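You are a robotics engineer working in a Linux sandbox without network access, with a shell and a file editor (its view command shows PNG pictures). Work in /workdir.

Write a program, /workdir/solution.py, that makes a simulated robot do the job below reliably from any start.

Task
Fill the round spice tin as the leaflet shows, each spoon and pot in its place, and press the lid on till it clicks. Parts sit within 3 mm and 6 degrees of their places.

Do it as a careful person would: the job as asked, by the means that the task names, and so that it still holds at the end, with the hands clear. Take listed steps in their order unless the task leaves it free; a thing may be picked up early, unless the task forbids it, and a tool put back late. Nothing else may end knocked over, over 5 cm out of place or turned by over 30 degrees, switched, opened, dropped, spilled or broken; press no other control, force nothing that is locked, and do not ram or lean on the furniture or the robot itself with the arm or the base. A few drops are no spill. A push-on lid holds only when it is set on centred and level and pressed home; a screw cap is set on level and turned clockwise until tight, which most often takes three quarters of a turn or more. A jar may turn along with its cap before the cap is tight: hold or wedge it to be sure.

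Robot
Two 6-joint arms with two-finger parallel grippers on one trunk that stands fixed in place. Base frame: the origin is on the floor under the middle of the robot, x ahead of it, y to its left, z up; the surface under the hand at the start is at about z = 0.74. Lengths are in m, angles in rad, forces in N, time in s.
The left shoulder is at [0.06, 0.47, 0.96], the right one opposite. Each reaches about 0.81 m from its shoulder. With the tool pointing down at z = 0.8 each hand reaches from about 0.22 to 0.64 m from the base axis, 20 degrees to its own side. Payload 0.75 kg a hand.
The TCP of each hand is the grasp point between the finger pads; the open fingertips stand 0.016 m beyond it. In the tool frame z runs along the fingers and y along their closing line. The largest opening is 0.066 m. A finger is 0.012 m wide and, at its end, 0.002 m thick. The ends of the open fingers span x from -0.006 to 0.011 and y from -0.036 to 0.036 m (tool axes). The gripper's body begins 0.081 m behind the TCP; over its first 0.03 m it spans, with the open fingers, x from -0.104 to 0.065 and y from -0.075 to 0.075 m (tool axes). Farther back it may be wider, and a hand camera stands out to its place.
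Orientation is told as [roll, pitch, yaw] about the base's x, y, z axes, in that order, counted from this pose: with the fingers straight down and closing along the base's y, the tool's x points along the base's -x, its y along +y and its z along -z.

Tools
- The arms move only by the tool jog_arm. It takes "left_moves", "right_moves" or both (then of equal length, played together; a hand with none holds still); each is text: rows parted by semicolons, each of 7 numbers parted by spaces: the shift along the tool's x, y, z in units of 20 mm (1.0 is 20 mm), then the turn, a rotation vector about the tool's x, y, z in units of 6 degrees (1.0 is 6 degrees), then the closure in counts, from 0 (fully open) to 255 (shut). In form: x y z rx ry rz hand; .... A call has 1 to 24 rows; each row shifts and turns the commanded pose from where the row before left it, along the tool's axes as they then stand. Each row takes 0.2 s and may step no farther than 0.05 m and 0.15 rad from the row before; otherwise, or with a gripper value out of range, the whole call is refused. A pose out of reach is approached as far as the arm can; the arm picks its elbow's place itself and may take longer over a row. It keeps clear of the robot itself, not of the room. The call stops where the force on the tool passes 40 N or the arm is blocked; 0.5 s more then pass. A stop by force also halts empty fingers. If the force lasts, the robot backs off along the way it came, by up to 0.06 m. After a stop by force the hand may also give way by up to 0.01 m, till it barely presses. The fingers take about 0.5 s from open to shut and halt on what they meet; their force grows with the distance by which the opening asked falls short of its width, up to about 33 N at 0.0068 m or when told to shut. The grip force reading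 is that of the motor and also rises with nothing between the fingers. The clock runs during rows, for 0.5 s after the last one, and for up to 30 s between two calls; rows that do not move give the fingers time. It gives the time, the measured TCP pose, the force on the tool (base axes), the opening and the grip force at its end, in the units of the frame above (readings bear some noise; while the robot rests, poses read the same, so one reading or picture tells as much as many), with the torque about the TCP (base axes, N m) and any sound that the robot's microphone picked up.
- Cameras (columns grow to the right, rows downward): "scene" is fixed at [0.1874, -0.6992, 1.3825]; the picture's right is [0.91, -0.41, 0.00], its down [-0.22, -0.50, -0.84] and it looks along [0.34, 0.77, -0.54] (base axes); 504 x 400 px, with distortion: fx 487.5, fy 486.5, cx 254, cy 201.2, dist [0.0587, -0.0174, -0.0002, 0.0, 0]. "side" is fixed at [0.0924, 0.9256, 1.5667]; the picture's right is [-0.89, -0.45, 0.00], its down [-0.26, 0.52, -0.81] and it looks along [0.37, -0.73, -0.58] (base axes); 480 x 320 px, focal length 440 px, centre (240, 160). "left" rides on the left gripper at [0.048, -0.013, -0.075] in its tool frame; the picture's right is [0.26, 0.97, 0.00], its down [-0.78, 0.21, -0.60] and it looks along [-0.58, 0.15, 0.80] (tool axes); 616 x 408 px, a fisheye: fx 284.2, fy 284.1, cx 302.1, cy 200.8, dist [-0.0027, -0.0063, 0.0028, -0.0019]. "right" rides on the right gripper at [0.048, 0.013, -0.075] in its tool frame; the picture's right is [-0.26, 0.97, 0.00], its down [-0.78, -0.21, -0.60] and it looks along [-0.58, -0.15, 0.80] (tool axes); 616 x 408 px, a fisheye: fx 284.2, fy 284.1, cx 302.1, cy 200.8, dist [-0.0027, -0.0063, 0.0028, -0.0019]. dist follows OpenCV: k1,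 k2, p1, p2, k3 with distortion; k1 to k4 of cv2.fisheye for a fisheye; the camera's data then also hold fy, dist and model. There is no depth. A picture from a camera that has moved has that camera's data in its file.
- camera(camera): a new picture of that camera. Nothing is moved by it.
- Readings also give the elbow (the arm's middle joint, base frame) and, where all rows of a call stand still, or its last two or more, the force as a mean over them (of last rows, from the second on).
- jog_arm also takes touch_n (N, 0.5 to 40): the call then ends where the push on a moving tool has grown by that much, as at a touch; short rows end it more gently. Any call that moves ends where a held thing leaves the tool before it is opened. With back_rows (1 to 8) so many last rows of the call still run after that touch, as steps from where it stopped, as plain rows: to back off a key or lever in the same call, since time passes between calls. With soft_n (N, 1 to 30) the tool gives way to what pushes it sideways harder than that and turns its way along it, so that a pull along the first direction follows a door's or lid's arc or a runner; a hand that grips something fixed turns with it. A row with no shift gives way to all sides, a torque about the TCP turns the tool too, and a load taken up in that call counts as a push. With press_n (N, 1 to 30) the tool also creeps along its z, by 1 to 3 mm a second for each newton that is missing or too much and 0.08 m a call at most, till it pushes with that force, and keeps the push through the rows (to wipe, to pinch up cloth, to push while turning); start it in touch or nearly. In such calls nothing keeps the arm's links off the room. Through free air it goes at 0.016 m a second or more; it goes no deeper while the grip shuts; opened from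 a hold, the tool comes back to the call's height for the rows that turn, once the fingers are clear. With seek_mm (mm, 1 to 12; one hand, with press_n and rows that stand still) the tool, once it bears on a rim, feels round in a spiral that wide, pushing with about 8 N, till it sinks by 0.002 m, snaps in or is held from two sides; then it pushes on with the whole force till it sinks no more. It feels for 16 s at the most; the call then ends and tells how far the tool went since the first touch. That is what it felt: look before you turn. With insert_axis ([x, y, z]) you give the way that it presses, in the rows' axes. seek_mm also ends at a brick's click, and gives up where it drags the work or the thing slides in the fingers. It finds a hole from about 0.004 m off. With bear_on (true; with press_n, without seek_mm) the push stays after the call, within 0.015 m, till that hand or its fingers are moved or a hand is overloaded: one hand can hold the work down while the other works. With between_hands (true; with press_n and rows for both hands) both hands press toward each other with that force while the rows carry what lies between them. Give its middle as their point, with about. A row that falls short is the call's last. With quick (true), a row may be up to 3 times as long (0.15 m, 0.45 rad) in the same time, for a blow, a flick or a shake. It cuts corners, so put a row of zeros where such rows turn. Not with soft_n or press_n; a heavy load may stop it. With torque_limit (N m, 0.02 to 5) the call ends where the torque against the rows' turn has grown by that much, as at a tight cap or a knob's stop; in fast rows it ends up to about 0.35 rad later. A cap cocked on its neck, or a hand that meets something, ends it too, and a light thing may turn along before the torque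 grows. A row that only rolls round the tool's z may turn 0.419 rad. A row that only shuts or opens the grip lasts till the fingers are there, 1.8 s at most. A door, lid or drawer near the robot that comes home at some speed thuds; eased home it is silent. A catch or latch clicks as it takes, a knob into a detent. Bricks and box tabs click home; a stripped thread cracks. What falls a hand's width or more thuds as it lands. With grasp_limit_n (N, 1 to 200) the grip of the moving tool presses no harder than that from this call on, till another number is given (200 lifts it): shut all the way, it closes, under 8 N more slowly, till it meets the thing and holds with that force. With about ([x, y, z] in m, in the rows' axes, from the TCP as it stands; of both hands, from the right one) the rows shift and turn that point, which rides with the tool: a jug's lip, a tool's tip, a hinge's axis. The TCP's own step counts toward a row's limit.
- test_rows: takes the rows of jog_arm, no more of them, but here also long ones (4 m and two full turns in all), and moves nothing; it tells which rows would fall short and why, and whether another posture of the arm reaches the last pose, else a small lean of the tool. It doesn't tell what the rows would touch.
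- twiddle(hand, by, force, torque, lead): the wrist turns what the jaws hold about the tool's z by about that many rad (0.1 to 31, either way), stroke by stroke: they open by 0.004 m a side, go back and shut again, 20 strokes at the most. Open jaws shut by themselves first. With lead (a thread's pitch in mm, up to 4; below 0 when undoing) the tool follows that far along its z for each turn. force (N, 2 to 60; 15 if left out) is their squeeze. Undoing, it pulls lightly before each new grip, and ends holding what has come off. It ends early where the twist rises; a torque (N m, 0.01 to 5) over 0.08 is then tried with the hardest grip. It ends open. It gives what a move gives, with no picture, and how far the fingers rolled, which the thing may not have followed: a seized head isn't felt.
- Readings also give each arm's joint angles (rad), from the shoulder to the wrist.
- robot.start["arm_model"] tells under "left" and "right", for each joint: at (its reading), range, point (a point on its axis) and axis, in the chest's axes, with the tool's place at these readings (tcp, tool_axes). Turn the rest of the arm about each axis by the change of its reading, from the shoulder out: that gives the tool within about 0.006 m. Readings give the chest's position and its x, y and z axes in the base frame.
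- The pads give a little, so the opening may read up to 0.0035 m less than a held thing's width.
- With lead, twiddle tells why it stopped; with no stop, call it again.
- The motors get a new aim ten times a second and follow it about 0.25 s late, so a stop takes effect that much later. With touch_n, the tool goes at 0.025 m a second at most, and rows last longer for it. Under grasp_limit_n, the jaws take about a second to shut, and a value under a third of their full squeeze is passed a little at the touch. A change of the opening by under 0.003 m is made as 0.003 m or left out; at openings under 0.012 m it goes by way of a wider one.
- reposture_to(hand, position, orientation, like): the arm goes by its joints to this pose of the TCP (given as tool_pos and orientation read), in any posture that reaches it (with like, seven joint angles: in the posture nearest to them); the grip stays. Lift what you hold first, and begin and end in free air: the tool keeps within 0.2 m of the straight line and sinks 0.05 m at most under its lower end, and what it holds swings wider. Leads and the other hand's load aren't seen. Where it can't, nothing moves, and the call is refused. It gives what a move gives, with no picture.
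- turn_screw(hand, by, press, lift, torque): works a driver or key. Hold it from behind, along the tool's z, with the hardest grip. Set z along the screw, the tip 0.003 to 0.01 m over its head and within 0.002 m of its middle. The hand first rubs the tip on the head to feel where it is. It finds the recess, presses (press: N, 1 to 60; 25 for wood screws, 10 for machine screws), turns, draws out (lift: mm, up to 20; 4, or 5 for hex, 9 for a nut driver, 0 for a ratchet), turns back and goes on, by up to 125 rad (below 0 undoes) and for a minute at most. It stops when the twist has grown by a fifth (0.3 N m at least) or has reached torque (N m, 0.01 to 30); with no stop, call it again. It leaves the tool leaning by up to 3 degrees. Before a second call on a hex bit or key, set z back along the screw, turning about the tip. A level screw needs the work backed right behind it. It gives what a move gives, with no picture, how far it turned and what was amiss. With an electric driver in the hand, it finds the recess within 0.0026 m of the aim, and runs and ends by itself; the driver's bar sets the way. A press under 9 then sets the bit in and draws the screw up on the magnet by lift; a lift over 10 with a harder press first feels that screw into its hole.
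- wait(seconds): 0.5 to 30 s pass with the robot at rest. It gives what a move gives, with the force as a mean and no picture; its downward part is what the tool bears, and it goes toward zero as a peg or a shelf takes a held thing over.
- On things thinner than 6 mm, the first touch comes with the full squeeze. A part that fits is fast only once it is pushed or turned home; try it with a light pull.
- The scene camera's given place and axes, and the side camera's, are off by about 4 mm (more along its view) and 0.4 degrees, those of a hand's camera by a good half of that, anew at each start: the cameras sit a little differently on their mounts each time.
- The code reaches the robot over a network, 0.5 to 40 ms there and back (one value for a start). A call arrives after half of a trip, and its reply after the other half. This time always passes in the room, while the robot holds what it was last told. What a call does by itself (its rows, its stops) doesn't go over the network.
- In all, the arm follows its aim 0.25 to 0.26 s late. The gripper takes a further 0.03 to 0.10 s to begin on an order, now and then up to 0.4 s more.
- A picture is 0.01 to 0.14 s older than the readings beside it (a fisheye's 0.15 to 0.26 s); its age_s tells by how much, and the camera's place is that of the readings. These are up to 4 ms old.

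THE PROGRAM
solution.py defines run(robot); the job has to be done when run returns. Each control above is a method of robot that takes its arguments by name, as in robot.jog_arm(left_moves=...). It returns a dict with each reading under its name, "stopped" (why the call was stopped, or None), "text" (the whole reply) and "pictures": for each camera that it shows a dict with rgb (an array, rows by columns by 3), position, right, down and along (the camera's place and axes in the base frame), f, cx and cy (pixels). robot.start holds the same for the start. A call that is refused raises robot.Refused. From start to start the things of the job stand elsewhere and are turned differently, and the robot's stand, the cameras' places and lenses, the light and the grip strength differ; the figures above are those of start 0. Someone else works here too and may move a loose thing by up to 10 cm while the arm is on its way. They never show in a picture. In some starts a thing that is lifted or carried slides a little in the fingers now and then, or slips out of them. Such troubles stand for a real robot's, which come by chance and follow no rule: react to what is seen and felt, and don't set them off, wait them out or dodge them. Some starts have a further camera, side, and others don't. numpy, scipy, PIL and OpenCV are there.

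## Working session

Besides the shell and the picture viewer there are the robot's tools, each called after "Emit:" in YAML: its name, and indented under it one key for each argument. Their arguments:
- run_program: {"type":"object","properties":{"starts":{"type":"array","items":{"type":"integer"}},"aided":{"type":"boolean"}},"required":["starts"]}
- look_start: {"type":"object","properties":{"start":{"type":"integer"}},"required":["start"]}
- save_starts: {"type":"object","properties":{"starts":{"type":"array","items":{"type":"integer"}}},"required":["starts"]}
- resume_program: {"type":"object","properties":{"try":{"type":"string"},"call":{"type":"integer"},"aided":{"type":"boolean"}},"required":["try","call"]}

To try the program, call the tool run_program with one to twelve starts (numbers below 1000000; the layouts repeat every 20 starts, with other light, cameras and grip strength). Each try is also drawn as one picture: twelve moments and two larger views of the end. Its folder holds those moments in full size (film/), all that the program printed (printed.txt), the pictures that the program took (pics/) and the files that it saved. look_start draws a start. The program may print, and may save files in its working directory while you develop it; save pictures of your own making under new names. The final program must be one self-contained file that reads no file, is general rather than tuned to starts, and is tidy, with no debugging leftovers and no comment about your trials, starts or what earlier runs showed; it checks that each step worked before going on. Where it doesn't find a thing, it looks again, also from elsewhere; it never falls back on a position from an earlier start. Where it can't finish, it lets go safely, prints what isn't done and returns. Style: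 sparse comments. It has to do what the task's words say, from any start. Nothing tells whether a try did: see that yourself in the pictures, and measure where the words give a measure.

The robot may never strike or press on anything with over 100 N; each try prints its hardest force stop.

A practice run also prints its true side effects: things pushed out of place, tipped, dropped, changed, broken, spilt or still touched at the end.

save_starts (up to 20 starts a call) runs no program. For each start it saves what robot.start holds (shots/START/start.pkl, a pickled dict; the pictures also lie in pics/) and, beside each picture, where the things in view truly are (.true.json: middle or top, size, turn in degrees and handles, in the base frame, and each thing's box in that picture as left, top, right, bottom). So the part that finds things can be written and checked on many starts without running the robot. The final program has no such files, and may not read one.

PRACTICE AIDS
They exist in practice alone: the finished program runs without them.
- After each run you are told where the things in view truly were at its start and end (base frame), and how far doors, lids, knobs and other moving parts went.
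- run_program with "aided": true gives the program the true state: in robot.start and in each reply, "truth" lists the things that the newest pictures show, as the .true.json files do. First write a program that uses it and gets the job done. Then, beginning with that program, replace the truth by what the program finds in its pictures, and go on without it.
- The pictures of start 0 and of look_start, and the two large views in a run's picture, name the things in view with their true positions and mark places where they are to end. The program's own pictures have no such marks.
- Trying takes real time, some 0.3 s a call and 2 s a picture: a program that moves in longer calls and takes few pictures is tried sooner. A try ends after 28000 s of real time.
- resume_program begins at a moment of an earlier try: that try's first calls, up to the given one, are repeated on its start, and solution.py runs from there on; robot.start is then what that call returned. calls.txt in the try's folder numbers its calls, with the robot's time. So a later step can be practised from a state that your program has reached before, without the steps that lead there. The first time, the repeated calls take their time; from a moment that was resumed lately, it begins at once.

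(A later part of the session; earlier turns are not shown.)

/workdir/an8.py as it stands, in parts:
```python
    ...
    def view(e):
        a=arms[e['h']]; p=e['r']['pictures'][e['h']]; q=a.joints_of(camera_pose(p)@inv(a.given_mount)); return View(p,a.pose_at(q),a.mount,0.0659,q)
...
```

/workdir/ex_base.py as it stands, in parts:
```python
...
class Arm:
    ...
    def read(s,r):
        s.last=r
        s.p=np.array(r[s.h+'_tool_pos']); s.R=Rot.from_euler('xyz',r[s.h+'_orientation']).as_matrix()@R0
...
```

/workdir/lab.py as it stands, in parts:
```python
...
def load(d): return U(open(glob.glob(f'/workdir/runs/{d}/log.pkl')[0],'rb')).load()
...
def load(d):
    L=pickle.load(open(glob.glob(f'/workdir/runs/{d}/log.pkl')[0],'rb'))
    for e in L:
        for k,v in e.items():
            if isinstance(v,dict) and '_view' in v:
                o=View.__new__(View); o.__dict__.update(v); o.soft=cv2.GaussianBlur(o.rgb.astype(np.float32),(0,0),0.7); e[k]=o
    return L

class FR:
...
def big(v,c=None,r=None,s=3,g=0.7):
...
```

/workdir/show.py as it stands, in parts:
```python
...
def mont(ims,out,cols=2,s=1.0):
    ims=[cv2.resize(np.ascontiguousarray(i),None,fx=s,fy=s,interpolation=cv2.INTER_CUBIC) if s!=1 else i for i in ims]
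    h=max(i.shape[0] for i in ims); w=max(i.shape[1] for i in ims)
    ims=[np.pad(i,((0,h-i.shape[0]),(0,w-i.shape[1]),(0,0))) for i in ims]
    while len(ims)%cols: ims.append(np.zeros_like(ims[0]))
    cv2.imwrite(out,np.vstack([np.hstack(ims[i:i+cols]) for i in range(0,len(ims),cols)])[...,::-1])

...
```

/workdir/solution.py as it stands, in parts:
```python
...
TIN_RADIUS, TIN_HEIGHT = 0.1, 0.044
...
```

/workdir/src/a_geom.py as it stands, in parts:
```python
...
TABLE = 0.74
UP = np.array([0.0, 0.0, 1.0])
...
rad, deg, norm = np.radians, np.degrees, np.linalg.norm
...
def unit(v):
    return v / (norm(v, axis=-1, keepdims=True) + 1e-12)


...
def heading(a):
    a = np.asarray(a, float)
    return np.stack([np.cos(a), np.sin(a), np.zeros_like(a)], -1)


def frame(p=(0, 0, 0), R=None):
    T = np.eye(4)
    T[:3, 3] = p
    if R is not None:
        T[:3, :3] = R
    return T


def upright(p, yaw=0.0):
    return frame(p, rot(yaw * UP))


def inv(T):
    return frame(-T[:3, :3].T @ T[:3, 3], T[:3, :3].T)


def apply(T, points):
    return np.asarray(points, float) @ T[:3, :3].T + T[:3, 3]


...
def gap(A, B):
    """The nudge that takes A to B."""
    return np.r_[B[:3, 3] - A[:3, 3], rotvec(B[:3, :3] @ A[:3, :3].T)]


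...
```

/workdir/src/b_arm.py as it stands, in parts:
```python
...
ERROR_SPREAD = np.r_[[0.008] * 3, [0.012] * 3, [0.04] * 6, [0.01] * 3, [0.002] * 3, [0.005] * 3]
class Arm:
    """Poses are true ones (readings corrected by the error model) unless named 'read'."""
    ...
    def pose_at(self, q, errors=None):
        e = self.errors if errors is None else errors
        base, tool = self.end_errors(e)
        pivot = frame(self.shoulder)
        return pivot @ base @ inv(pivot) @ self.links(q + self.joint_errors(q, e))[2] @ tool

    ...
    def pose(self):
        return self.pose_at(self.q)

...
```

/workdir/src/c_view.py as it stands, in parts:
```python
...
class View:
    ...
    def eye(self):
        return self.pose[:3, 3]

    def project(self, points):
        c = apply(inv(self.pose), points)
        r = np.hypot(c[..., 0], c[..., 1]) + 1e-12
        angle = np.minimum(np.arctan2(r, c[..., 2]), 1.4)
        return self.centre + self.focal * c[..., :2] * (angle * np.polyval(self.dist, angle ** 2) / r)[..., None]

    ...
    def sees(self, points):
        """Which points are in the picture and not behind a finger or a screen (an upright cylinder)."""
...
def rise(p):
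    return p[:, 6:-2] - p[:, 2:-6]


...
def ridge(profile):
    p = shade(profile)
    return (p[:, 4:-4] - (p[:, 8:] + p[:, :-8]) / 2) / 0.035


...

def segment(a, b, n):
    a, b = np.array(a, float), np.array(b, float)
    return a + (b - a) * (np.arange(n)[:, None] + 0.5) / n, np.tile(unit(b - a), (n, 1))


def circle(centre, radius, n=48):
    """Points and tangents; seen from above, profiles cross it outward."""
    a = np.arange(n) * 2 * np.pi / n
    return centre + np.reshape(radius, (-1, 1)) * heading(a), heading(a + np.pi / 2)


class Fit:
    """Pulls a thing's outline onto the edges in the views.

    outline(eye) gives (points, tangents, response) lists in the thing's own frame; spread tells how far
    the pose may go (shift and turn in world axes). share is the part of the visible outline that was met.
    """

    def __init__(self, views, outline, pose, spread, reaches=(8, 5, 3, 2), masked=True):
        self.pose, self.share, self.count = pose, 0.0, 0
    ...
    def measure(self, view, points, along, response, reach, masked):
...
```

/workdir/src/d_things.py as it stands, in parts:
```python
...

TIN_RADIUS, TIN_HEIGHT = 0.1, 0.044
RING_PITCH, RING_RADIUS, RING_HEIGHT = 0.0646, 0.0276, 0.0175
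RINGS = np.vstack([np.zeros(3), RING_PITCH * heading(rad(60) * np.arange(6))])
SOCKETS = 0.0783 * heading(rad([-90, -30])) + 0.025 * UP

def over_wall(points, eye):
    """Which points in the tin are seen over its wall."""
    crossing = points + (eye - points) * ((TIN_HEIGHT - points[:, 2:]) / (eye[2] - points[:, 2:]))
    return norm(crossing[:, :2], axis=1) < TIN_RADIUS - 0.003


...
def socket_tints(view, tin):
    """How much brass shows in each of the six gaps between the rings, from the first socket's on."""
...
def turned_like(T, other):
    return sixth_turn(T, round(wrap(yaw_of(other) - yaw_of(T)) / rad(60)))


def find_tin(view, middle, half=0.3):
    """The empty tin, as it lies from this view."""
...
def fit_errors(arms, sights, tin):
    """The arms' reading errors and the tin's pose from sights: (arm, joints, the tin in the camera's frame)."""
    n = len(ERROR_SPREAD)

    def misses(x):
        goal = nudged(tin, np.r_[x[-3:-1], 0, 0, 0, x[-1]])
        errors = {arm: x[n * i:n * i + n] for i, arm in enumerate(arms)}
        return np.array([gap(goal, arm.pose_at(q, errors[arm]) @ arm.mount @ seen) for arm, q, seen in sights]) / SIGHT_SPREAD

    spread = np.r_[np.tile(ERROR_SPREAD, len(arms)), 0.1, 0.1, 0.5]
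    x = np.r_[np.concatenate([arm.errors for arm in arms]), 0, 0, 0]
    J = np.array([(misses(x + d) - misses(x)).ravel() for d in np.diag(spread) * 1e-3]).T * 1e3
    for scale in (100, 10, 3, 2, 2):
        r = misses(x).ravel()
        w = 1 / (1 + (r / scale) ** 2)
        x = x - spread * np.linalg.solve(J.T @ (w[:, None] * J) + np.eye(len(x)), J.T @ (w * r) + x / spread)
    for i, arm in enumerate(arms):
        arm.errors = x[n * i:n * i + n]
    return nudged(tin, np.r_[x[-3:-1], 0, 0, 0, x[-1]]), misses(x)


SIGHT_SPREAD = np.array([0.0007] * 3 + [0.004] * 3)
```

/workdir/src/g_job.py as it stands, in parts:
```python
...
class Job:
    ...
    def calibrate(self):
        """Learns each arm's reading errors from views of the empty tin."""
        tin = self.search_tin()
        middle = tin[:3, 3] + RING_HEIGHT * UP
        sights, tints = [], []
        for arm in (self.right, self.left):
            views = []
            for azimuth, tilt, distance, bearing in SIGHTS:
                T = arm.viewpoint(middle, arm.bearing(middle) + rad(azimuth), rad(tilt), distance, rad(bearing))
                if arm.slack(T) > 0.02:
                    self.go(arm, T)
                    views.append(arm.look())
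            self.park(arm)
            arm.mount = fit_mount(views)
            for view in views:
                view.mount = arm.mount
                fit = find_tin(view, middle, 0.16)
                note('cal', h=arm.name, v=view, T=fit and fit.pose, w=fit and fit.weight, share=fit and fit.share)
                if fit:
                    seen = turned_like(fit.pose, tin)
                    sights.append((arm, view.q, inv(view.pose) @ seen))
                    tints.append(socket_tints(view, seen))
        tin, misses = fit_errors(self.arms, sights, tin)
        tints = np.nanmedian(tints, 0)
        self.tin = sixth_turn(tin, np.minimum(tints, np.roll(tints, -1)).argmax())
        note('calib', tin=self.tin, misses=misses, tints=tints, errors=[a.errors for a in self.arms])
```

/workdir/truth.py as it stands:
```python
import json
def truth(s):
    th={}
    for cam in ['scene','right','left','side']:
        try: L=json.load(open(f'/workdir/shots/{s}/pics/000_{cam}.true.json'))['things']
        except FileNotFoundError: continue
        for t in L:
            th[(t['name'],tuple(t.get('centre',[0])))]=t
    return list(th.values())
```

```bash
cd /workdir && cat > geom3.py <<'E'
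from lab import *
from truth import truth
s=9
L=load(f'009_start{s}'); c=[e for e in L if e['tag']=='calib'][0]; tr={t['name']:t for t in truth(s)}
t=tr['spice tin']; T0=upright([*t['centre'][:2],TABLE],rad(t['yaw'])); V=[]
for e in L:
    if e['tag']=='cal' and e['T'] is not None:
        v=e['v']; f=Fit([v],tin_outline,turned_like(e['T'],c['tin']),[.01]*3+[.1]*3,(4,2,2)); v.tool=T0@inv(f.pose)@v.tool; V.append(v)
ims=[]
for i in (1,2,10,13):
    v=V[i]; e=v.eye-T0[:3,3]; e[2]=0; im,d=big(v,v.project(T0[:3,3]+unit(e)*.1+.02*UP),(90,60),5,.8)
    for z,col in((0,(255,0,0)),(.044,(0,0,255))): d(v.project(apply(T0,circle(z*UP,.1,200)[0])),col)
    ims.append(im)
for i,n in ((7,'chilli'),(1,'pepper')):
    v=V[i]; p=np.array([*tr[n+' pot']['centre'][:2],.74]); im,d=big(v,v.project(p+.027*UP),(60,40),7.5,.8)
    for z,col in((0,(255,0,0)),(.054,(0,0,255))): d(v.project(circle(p+z*UP,.025)[0]),col)
    ims.append(im)
mont(ims,'v/f.png',2,.9)
E
python3 geom3.py
```

```text
(no output)
```

View /workdir/v/f.png

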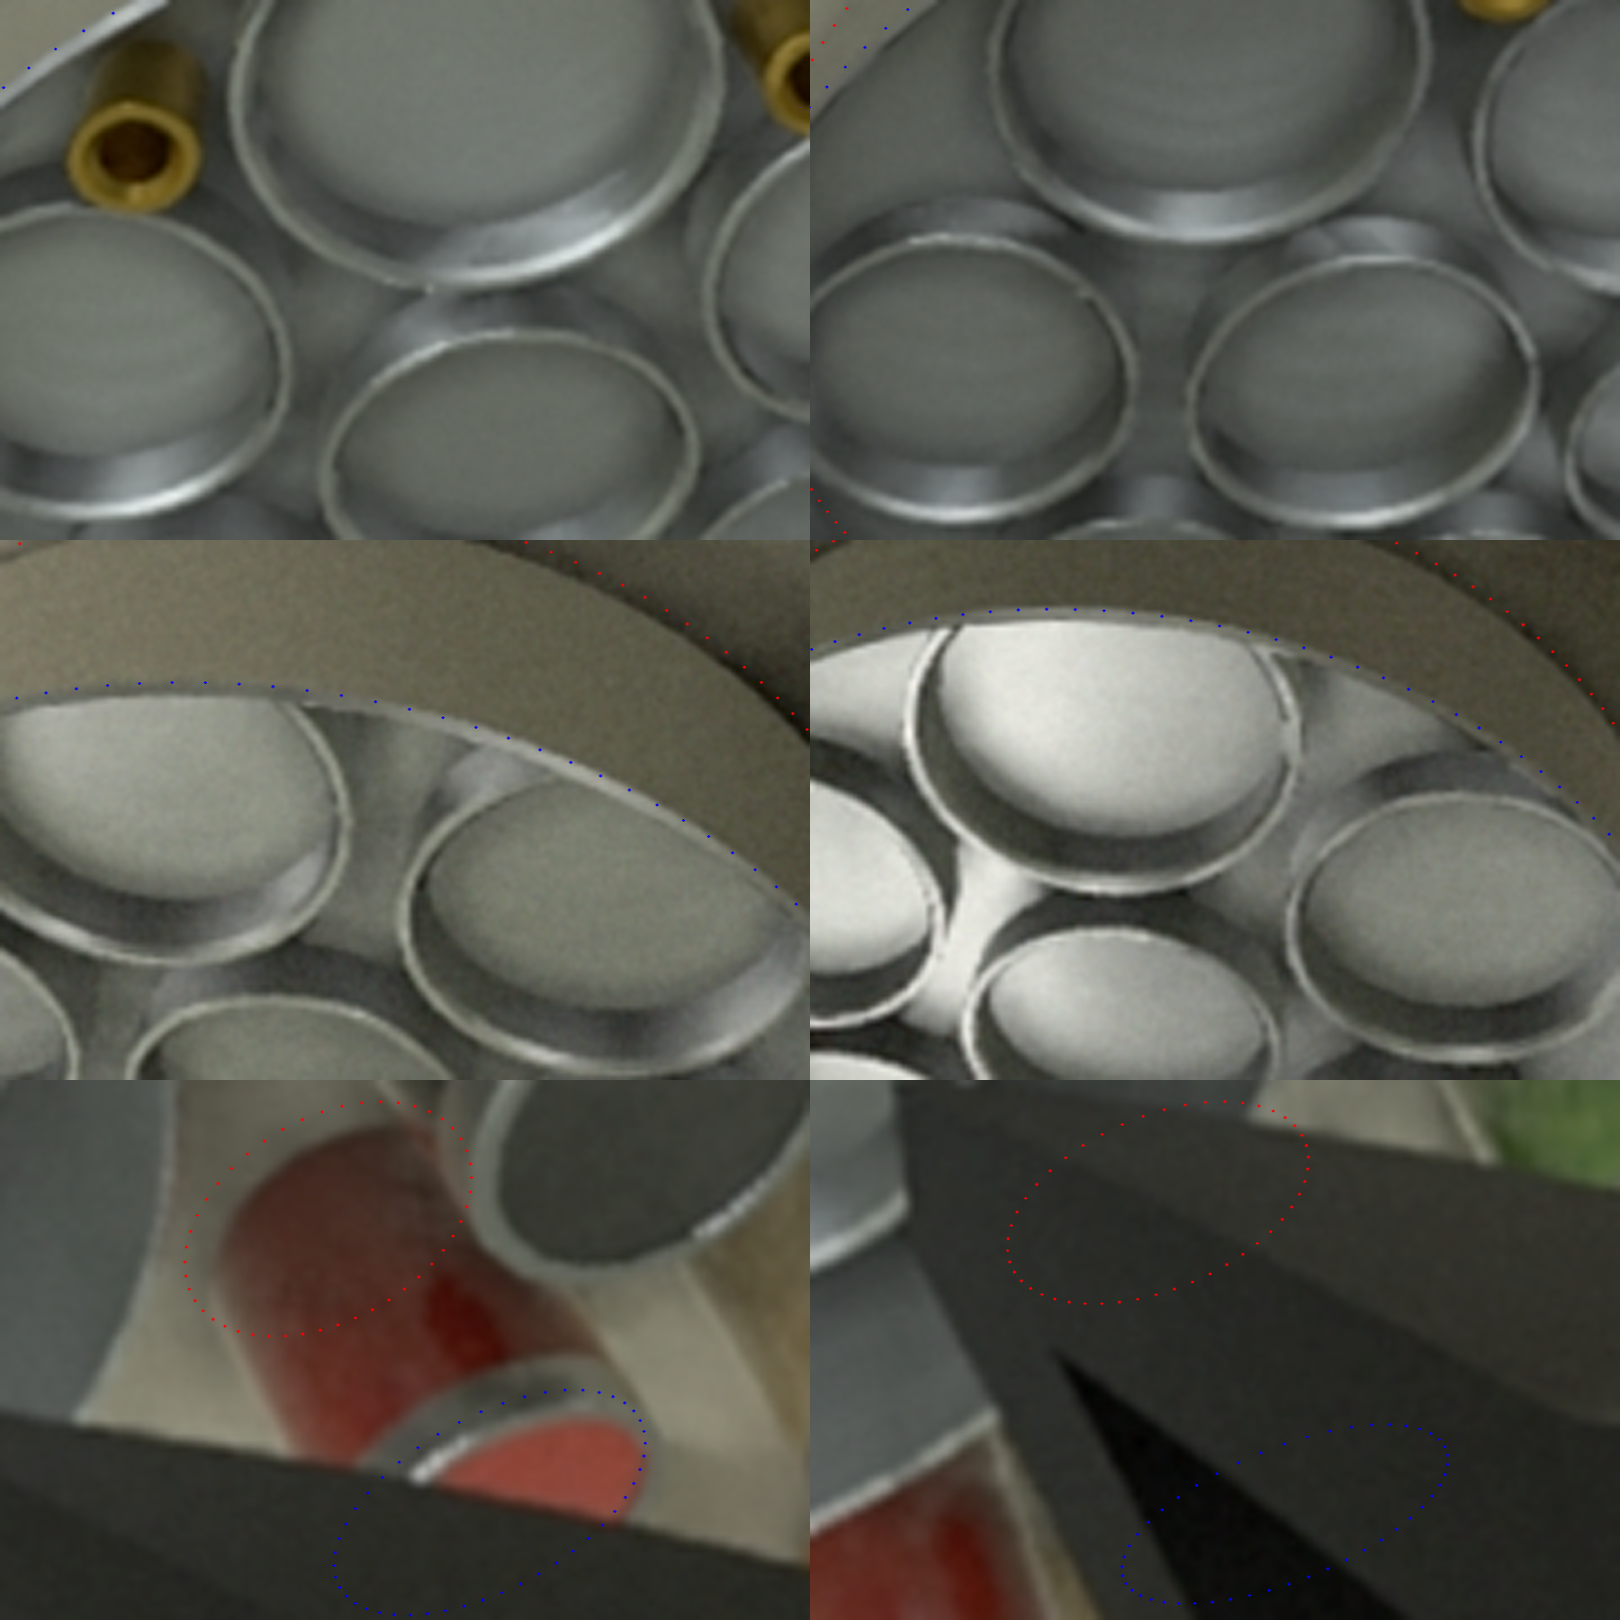

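```bash
cd /workdir && cat > geom4.py <<'E'
from lab import *
from truth import truth
V=[]
for s in (0,5,9):
    L=load(f'009_start{s}'); c=[e for e in L if e['tag']=='calib'][0]; tr={t['name']:t for t in truth(s)}
    t=tr['spice tin']; T0=upright([*t['centre'][:2],TABLE],rad(t['yaw']))
    pots=apply(inv(T0),[[*t['centre'][:2],TABLE] for n,t in tr.items() if n.endswith(' pot')])
    for e in L:
        if e['tag'] in('cal','search') or e['tag']=='shot' and e['kind'] in('survey','high'):
            f=find_tin(e['v'],c['tin'][:3,3],.16)
            if f: V.append([e['v'],turned_like(f.pose,c['tin']),pots,turned_like(f.pose,c['tin']),s])
# pitch, ring r, ring h, near rim r, pot r, pot h, base r, base z
g=np.array([.0646,.0276,.0175,.0985,.0215,.056,.1,0.001])
def outline(g,eye,g0,pots):
    def pts(g):
        R=np.vstack([np.zeros(3),g[0]*heading(rad(60)*np.arange(6))])
        p,a=(np.vstack(x) for x in zip(*(circle(r+g[2]*UP,g[1],36) for r in R)))
        rim=circle(TIN_HEIGHT*UP,.1,120)[0]; near=rim[:,:2]@eye[:2]>.01
        sp,sa=(np.vstack(x) for x in zip(*(circle(c+g[5]*UP,g[4],36) for c in pots)))
        b=circle(g[7]*UP,.1,120); nb=rim[:,:2]@eye[:2]>.0125
        return p,a,circle(TIN_HEIGHT*UP,np.where(near,g[3],.1),120),sp,sa,(b[0][nb],b[1][nb])
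    p0=pts(g0)[0]; p,a,rim,sp,sa,b=pts(g); m=over_wall(p0,eye)
    return [(p[m],a[m],ridge),(*rim,any_edge),(sp,sa,any_edge),(*b,any_edge)]
for it in range(5):
    H=np.eye(8)*1e2; b=np.zeros(8); sh=[]
    for e in V:
        v=e[0]; f=Fit([v],lambda eye:outline(g,eye,g,e[2]),e[1],[.01]*3+[.1]*3,(3,2,2)); e[1]=T=f.pose; eye=apply(inv(T),v.eye); sh.append(f.share)
        rows=[];G=[]
        for i,(p,a,r) in enumerate(outline(g,eye,g,e[2])):
            if not len(p): continue
            seen=v.sees(apply(T,p))
            if not seen.any(): continue
            m=f.measure(v,p[seen],a[seen],r,2,False); rows.append(m)
            G.append(np.array([(((outline(g+d,eye,g,e[2])[i][0]-p)[seen]@T[:3,:3].T)*m[:,:3]).sum(1)/1e-5 for d in np.eye(8)*1e-5]).T)
        m=np.vstack(rows); G=np.vstack(G); w=np.sqrt((m[:,7]>1)/(1+(m[:,6]/.6)**2)**2)[:,None]
        J=m[:,:6]*w; Pm=np.eye(len(J))-J@np.linalg.pinv(J); G=Pm@(G*w); r=Pm@(m[:,6]*w[:,0]); H+=G.T@G; b+=G.T@r
    g=g+1.5*np.linalg.solve(H,b); print(g*1e3,np.mean(sh))
for e in V[::2]:
    d=unit((e[1][:3,3]-e[0].eye)*[1,1,0]); x=gap(e[1],e[3]); print(e[4],'far-up %.1f side %.1f yaw %.1f'%(np.cross(x[3:],d)[2]*1e3,x[3:]@d*1e3,x[5]*1e3),x[:3]*1e3,'dist %.0f'%(1e3*norm((e[1][:3,3]-e[0].eye)[:2])))
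E
python3 geom4.py
```

```text
[ 64.5   27.53  17.74  98.22  21.58  56.43 100.     2.67] 0.7015546764102516
[ 64.43  27.49  17.89  98.    21.63  56.69 100.     4.83] 0.7094137398628334
[ 64.39  27.47  17.97  97.88  21.66  56.82 100.     5.92] 0.7174725058104118
[ 64.36  27.46  18.01  97.83  21.68  56.9  100.     6.23] 0.720490241568951
[ 64.35  27.45  18.04  97.79  21.69  56.95 100.     6.32] 0.7196186261457319
0 far-up -4.3 side -7.1 yaw -6.4 [ 0.65 -0.37 -1.21] dist 117
0 far-up -5.3 side -1.1 yaw -0.9 [0.16 0.12 0.3 ] dist 149
0 far-up 2.6 side -6.9 yaw -3.0 [-0.09  0.49 -0.45] dist 107
0 far-up -3.7 side -5.7 yaw -2.9 [ 0.6   0.38 -0.51] dist 202
0 far-up -1.2 side 2.8 yaw -2.0 [ 0.77 -0.07 -0.22] dist 153
0 far-up 0.2 side -0.8 yaw -0.6 [ 0.23  0.66 -0.28] dist 176
0 far-up 0.8 side 3.6 yaw -1.6 [ 0.77  0.01 -0.36] dist 139
0 far-up -2.9 side -0.3 yaw -0.4 [ 0.57 -0.59 -0.05] dist 165
0 far-up -3.7 side 1.1 yaw -2.4 [ 0.53 -0.19 -0.15] dist 157
0 far-up -17.2 side -9.3 yaw -4.1 [-0.28 -0.07  0.76] dist 41
0 far-up -0.9 side -3.3 yaw -4.5 [ 0.52  0.14 -1.55] dist 41
0 far-up -1.9 side -3.1 yaw -9.1 [-0.01 -1.98 -1.61] dist 274
5 far-up -3.7 side -7.7 yaw -0.6 [ 0.37 -0.   -0.31] dist 69
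5 far-up -2.4 side -1.0 yaw 2.0 [0.03 0.29 0.1 ] dist 144
5 far-up 8.5 side -12.0 yaw 2.7 [ 0.22 -0.13 -0.08] dist 30
5 far-up 1.0 side 6.7 yaw 3.8 [ 0.35 -0.19 -0.16] dist 117
5 far-up -4.7 side 3.8 yaw 4.9 [ 0.08  0.38 -0.02] dist 174
5 far-up 3.1 side -2.2 yaw 3.9 [ 0.94 -0.32 -0.36] dist 179
5 far-up -3.9 side 5.4 yaw 7.7 [-0.04 -0.21  0.26] dist 190
5 far-up 7.1 side 20.7 yaw 9.7 [ 0.33  0.13 -0.54] dist 57
9 far-up -16.6 side -3.6 yaw -4.1 [ 0.28 -0.06 -0.4 ] dist 104
9 far-up -4.2 side -2.1 yaw -0.7 [0.2  0.18 0.26] dist 143
9 far-up -3.1 side 10.7 yaw 0.1 [-0.26  0.32 -0.42] dist 96
9 far-up -7.8 side -6.3 yaw -3.6 [ 0.67  0.44 -0.63] dist 204
9 far-up -1.7 side 0.2 yaw -2.1 [ 0.69 -0.14 -0.2 ] dist 144
9 far-up -3.6 side 0.4 yaw -1.8 [ 0.18  0.41 -0.15] dist 168
9 far-up -2.3 side -0.9 yaw -4.0 [ 0.71 -0.21 -0.18] dist 162
9 far-up -2.4 side 0.9 yaw 0.4 [-0.05 -0.49 -0.01] dist 165
9 far-up -3.7 side -2.4 yaw -7.7 [ 0.46 -0.28 -0.11] dist 188
9 far-up -25.8 side -4.0 yaw -8.5 [-0.03  0.1   0.1 ] dist 32
9 far-up -8.4 side -4.5 yaw -4.8 [ 0.2  -0.04 -0.26] dist 81
9 far-up -12.7 side -5.4 yaw -6.8 [-0.02 -0.22  0.15] dist 279
```

```bash
cd /workdir && python3 - <<'E'
s=open('src/d_things.py').read()
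s=s.replace("0.0646, 0.0276, 0.0175","0.0646, 0.0276, 0.0146").replace("+ 0.025 * UP","+ 0.022 * UP").replace("0.1, 0.044","0.1, 0.041")
s=s.replace('''(arm, joints, the tin in the camera's frame)."""''','''(arm, view, the tin's fit)."""''')
s=s.replace('''        return np.array([gap(goal, arm.pose_at(q, errors[arm]) @ arm.mount @ seen) for arm, q, seen in sights]) / SIGHT_SPREAD
''','''        return np.array([gap(goal, arm.pose_at(view.q, errors[arm]) @ inv(view.tool) @ fit.pose) for arm, view, fit in sights]) / noise
''')
s=s.replace('''    n = len(ERROR_SPREAD)

''','''    n = len(ERROR_SPREAD)
    noise = np.array([np.hypot([0.0005] * 3 + [0.002] * 3, np.diag(np.linalg.inv(fit.weight)) ** 0.5) for _, _, fit in sights])

''')
s=s.replace("\n\nSIGHT_SPREAD = np.array([0.0007] * 3 + [0.004] * 3)\n","")
open('src/d_things.py','w').write(s)
s=open('src/g_job.py').read()
s=s.replace('''                    seen = turned_like(fit.pose, tin)
                    sights.append((arm, view.q, inv(view.pose) @ seen))
                    tints.append(socket_tints(view, seen))
''','''                    fit.pose = turned_like(fit.pose, tin)
                    sights.append((arm, view, fit))
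                    tints.append(socket_tints(view, fit.pose))
''')
open('src/g_job.py','w').write(s)
s=open('lab.py').read()
s+='''
def recal(d):
    """redo the calibration of a logged run; its views get poses in the true frame"""
    from truth import truth
    L=load(d); s=int(d.split('start')[1])%20; st=L[0]['r']; arms={h:Arm(FR(st),h) for h in('left','right')}
    tin=[e for e in L if e['tag']=='calib'][0]['tin']; S=[]
    for e in L:
        if e['tag']=='cal':
            a=arms[e['h']]; a.mount=e['v'].mount; f=find_tin(e['v'],tin[:3,3],.16)
            if f: f.pose=turned_like(f.pose,tin); S.append((a,e['v'],f))
    tin,m=fit_errors(list(arms.values()),S,tin); tr={}
    for t in truth(s): tr.setdefault(t['name'],[]).append(t)
    t=tr['spice tin'][0]; T0=upright([*t['centre'][:2],TABLE],rad(t['yaw']))
    for e in L:
        if 'v' in e and 'h' in e: e['v'].tool=T0@inv(tin)@arms[e['h']].pose_at(e['v'].q)
    return L,tr,T0,m
'''
open('lab.py','w').write(s)
E
cat > an14.py <<'E'
from lab import *
ims=[]
for s in (0,5,9):
    L,tr,T0,m=recal(f'009_start{s}'); print(m.std(0),len(m)); S=[e for e in L if e['tag']=='shot']
    for v,n in zip([e['v'] for e in S if e['kind']=='pot'],('cardamom','pepper','salt','chilli')):
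        p=np.array([*tr[n+' pot'][0]['centre'][:2],.794]); f=Fit([v],lambda e:[(*circle(np.zeros(3),.0216),any_edge)],frame(p),[.005,.005,.005,1e-4,1e-4,1e-4],(6,4,2,2)); print('  ',n,(f.pose[:3,3]-p)*1e3,f.share)
    p=np.array([*tr['spice tin lid'][0]['centre'][:2],.74]); V=[e['v'] for e in S if e['kind']=='lid']
    for v in (V[0],V[1]) if s!=5 else (V[0],):
        im,d=big(v,(300,100),(170,100),2.6,.8)
        d(v.project(circle(p,.1035,100)[0])); d(v.project(circle(p+.018*UP,.1035,100)[0]),(0,0,255)); d(v.project(circle(p+.04*UP,.1035,100)[0]),(0,255,0));d(v.project(circle(p+.064*UP,.012,20)[0])); ims.append(im)
v=V[2]; im,d=big(v,v.project(p+.054*UP),(68,40),6.5,.8); d(v.project(circle(p+.064*UP,.012,20)[0])); ims.append(im)
mont(ims,'v/f.png',2)
E
python3 an14.py
```

```text
[0.45 0.3  0.82 0.7  0.41 0.46] 16
   cardamom [-1.69 -2.15  3.35] 0.875
   pepper [-1.01 -1.01  2.44] 0.9166666666666666
   salt [-1.39 -0.12  1.05] 1.0
   chilli [-2.03  0.49  2.74] 0.8541666666666666
[0.51 0.33 0.55 0.65 0.51 0.43] 15
   cardamom [ 0.57 -0.74  2.31] 0.8125
   pepper [ 0.93 -2.17  0.62] 0.8958333333333334
   salt [-3.75 -4.33  3.95] 0.4375
   chilli [-0.78 -3.28  0.22] 0.9375
[0.41 0.37 0.53 0.56 0.6  0.37] 16
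   cardamom [-1.53 -2.04  3.22] 0.7708333333333334
   pepper [-1.72 -1.08  2.19] 0.7708333333333334
   salt [-1.86 -1.52  1.2 ] 0.9375
   chilli [-1.81 -0.77  1.73] 0.8958333333333334
```

View /workdir/v/f.png

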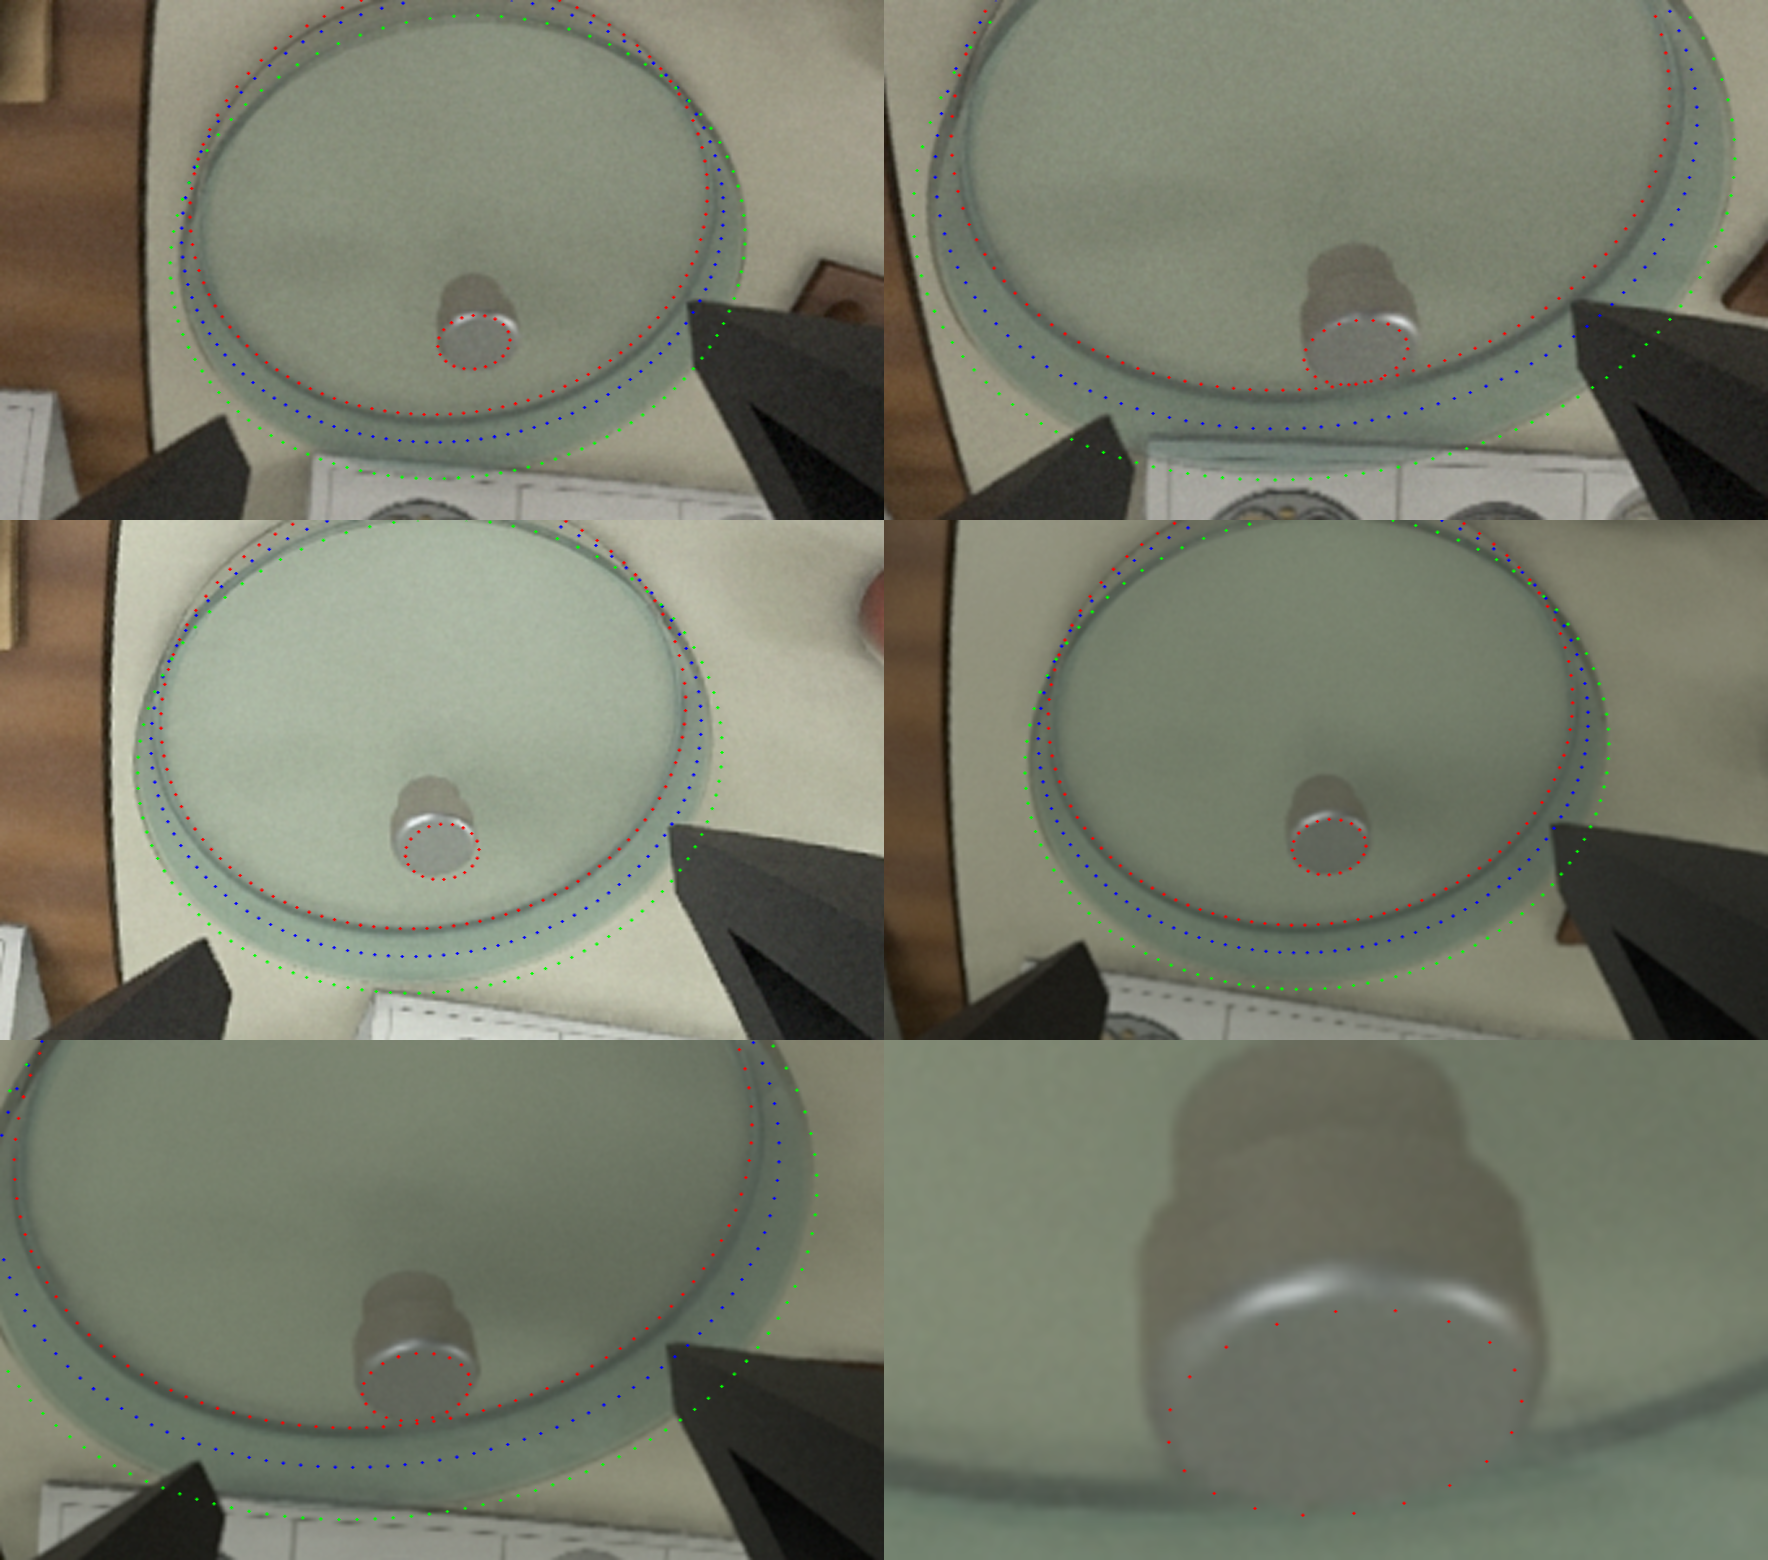

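```bash
cd /workdir && python3 - <<'E'
s=open('src/c_view.py').read()
s=s.replace('''class Fit:''','''def arc(eye, radius, z, near, n=48):
    """The part of a circle about z that lies on the eye's side of the cylinder, or the other part."""
    points, along = circle(z * UP, radius, n)
    keep = (points[:, :2] @ eye[:2] > radius ** 2) == near
    return points[keep], along[keep] * (-1 if near and z < 0 else 1)


def flanks(eye, radius, z):
    """The two side edges of a body that is round about z."""
    radius, z = (np.tile(v, 2) for v in np.broadcast_arrays(radius, z))
    side = np.repeat([1, -1], len(z) // 2)
    angle = np.arctan2(eye[1], eye[0]) + side * np.arccos(np.clip(radius / norm(eye[:2]), 0, 1))
    return radius[:, None] * heading(angle) + z[:, None] * UP, side[:, None] * UP


def oval(eye, centre, axes, n=36):
    """The outline of an ellipsoid."""
    e = (eye - centre) / axes
    u = unit(np.cross(UP, e))
    v = np.cross(unit(e), u)
    a = np.arange(n)[:, None] * 2 * np.pi / n
    points = e / (e @ e) + np.sqrt(max(1 - 1 / (e @ e), 0)) * (u * np.cos(a) + v * np.sin(a))
    return centre + axes * points, unit(axes * (v * np.cos(a) - u * np.sin(a)))


class Fit:''')
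s=s.replace("    return points[keep], along[keep] * (-1 if near and z < 0 else 1)","    return points[keep], along[keep]")
s=s.replace('''def segment(''','''def dark_line(profile):
    return -ridge(profile)


def leaves(colour):
    return lambda profile: rise(np.minimum(norm(np.log(profile + 12) - np.log(colour + 12), axis=-1), 0.35)) / 0.07


def segment(''')
open('src/c_view.py','w').write(s)
E
cat > geom5.py <<'E'
from lab import *
def shape_fit(sets,outline,g,spread,iters=5,reach=(6,4,2,2)):
    n=len(g)
    for it in range(iters):
        H=np.eye(n)*1e5; b=np.zeros(n); sh=[]
        for e in sets:
            f=Fit(e[0],lambda eye:outline(g,eye),e[1],spread,reach); T=f.pose; e[2:]=[f]; sh.append(f.share); rows=[];G=[]
            for v in e[0]:
                eye=apply(inv(T),v.eye)
                for i,(p,a,r) in enumerate(outline(g,eye)):
                    if not len(p): continue
                    seen=v.sees(apply(T,p))
                    if not seen.any(): continue
                    m=f.measure(v,p[seen],a[seen],r,3,False); rows.append(m)
                    def D(d):
                        q=outline(g+d,eye)[i][0]
                        return (((q-p)[seen]@T[:3,:3].T)*m[:,:3]).sum(1)/1e-7 if q.shape==p.shape else 0*m[:,0]
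                    G.append(np.array([D(d) for d in np.eye(n)*1e-7]).T)
            m=np.vstack(rows); G=np.vstack(G); w=np.sqrt((m[:,7]>1)/(1+(m[:,6]/1.)**2)**2)[:,None]
            J=np.vstack([m[:,:6]*w,np.diag(1/np.array(spread))]); Pm=np.eye(len(J))-J@np.linalg.pinv(J); G=Pm@np.vstack([G*w,np.zeros((6,n))]); r=Pm@np.r_[m[:,6]*w[:,0],-gap(e[1],T)/spread]; H+=G.T@G; b+=G.T@r
        g=g+np.linalg.solve(H,b); print(g*1e3,np.mean(sh))
    return g
if __name__=='__main__':
  LS=[];SS=[]
  for s in (0,5,9):
    L,tr,T0,m=recal(f'009_start{s}'); S=[e for e in L if e['tag']=='shot']
    for e in S:
        v=e['v']
        if e['kind']=='lid': LS.append([[v],frame([*tr['spice tin lid'][0]['centre'][:2],.74])])
        if e['kind']=='spoon':
            t=min(tr['spice spoon'],key=lambda t:abs(v.project(np.array(t['centre']))[0]-300)); SS.append([[v],upright([*t['centre'][:2],.748],rad(t['yaw']))])
  def lid(g,eye):
    return [(*circle(g[1]*UP,g[0],120),any_edge),(*circle(g[3]*UP,g[2],120),dark_line),(*flanks(eye,g[4],np.linspace(.052,.061,5)),any_edge),(*flanks(eye,g[5],np.linspace(.040,.044,3)),any_edge),(*arc(eye,g[5],g[6],True,24),any_edge),(*arc(eye,g[7],.064,False,24),any_edge)]
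  g=shape_fit(LS,lid,np.array([.1015,.039,.1035,.001,.0135,.0105,.039,.012]),[.003]*3+[.004]*3,6)
  ims=[]
  for e in LS[1::3]:
    v=e[0][0];T=e[2].pose; im,d=big(v,(300,100),(170,100),2.6,.8); ims.append(im); print(gap(e[1],T)*1e3)
    for p,_,_ in lid(g,apply(inv(T),v.eye)): d(v.project(apply(T,p)))
  def spoon(g,eye):
    z=np.linspace(.02,.039,10)
    return [(*oval(eye,np.array([0,g[3],.052]),g[:3]),leaves_brass),(*flanks(eye,np.interp(z,[.02,.03,.04],g[4:7]),z),leaves_brass)]
  g=shape_fit(SS,spoon,np.array([.01,.004,.01,0,.00325,.0028,.0022]),[.002]*3+[.01,.01,.02],6,(12,8,4,2,2))
  sp=[]
  for e in SS[1::2][:6]:
    v=e[0][0];T=e[2].pose; im,d=big(v,v.project(T[:3,3]+.04*UP),(29,26),5,.8); sp.append(im); print(gap(e[1],T)*1e3,e[2].share)
    for p,_,_ in spoon(g,apply(inv(T),v.eye)): d(v.project(apply(T,p)))
  ims.append(np.vstack([np.hstack(sp[:3]),np.hstack(sp[3:])]))
  mont(ims,'v/f.png',2)
E
python3 geom5.py
```

```text
[102.48  38.82 104.35   1.24  13.76  10.81  38.6   12.17] 0.4503992531597735
[102.44  39.15 104.15   2.34  13.82  10.9   38.64  12.47] 0.49022765350082737
[102.4   39.27 103.87   3.31  13.82  10.9   38.77  12.65] 0.5498153292807488
[102.39  39.41 103.66   4.02  13.82  10.92  39.08  13.01] 0.5985309875988833
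[102.53  39.29 103.53   4.41  13.82  10.9   39.27  13.26] 0.6285821943776718
[102.7   39.1  103.48   4.55  13.81  10.88  39.38  13.4 ] 0.6641288680574449
[-0.55  2.11 -0.62  2.59 -1.96  0.  ]
[-1.48 -2.87 -1.98  0.4   0.44  0.  ]
[-1.48  0.36 -0.95  2.93  0.73  0.  ]
[ 9.53  4.37  9.58 -1.87  3.33  2.93  2.16] 0.44230769230769224
[ 9.41  4.14  9.46 -2.33  3.33  2.92  2.03] 0.679945054945055
[ 9.39  3.93  9.41 -2.47  3.34  2.91  2.  ] 0.6881868131868133
[ 9.39  3.72  9.41 -2.57  3.34  2.91  1.98] 0.6909340659340659
[ 9.41  3.64  9.37 -2.58  3.32  2.9   1.97] 0.7087912087912088
[ 9.4   3.61  9.37 -2.59  3.32  2.9   1.97] 0.6826923076923078
[-0.3   2.17 -2.31 -1.29 -1.38  0.46] 0.8392857142857143
[-0.08  1.93 -1.88 -2.23 -1.07 -0.51] 0.7857142857142857
[-0.77 -0.26 -0.58 -1.42 -0.21  1.4 ] 0.32142857142857145
[-0.87 -0.81 -2.43 -0.65 -1.71  4.  ] 0.7678571428571429
[-1.74 -0.27 -1.92 -2.37 -0.95  0.28] 0.6428571428571429
[-2.22  1.11 -3.02 -2.89 -2.1  -2.92] 0.7321428571428571
```

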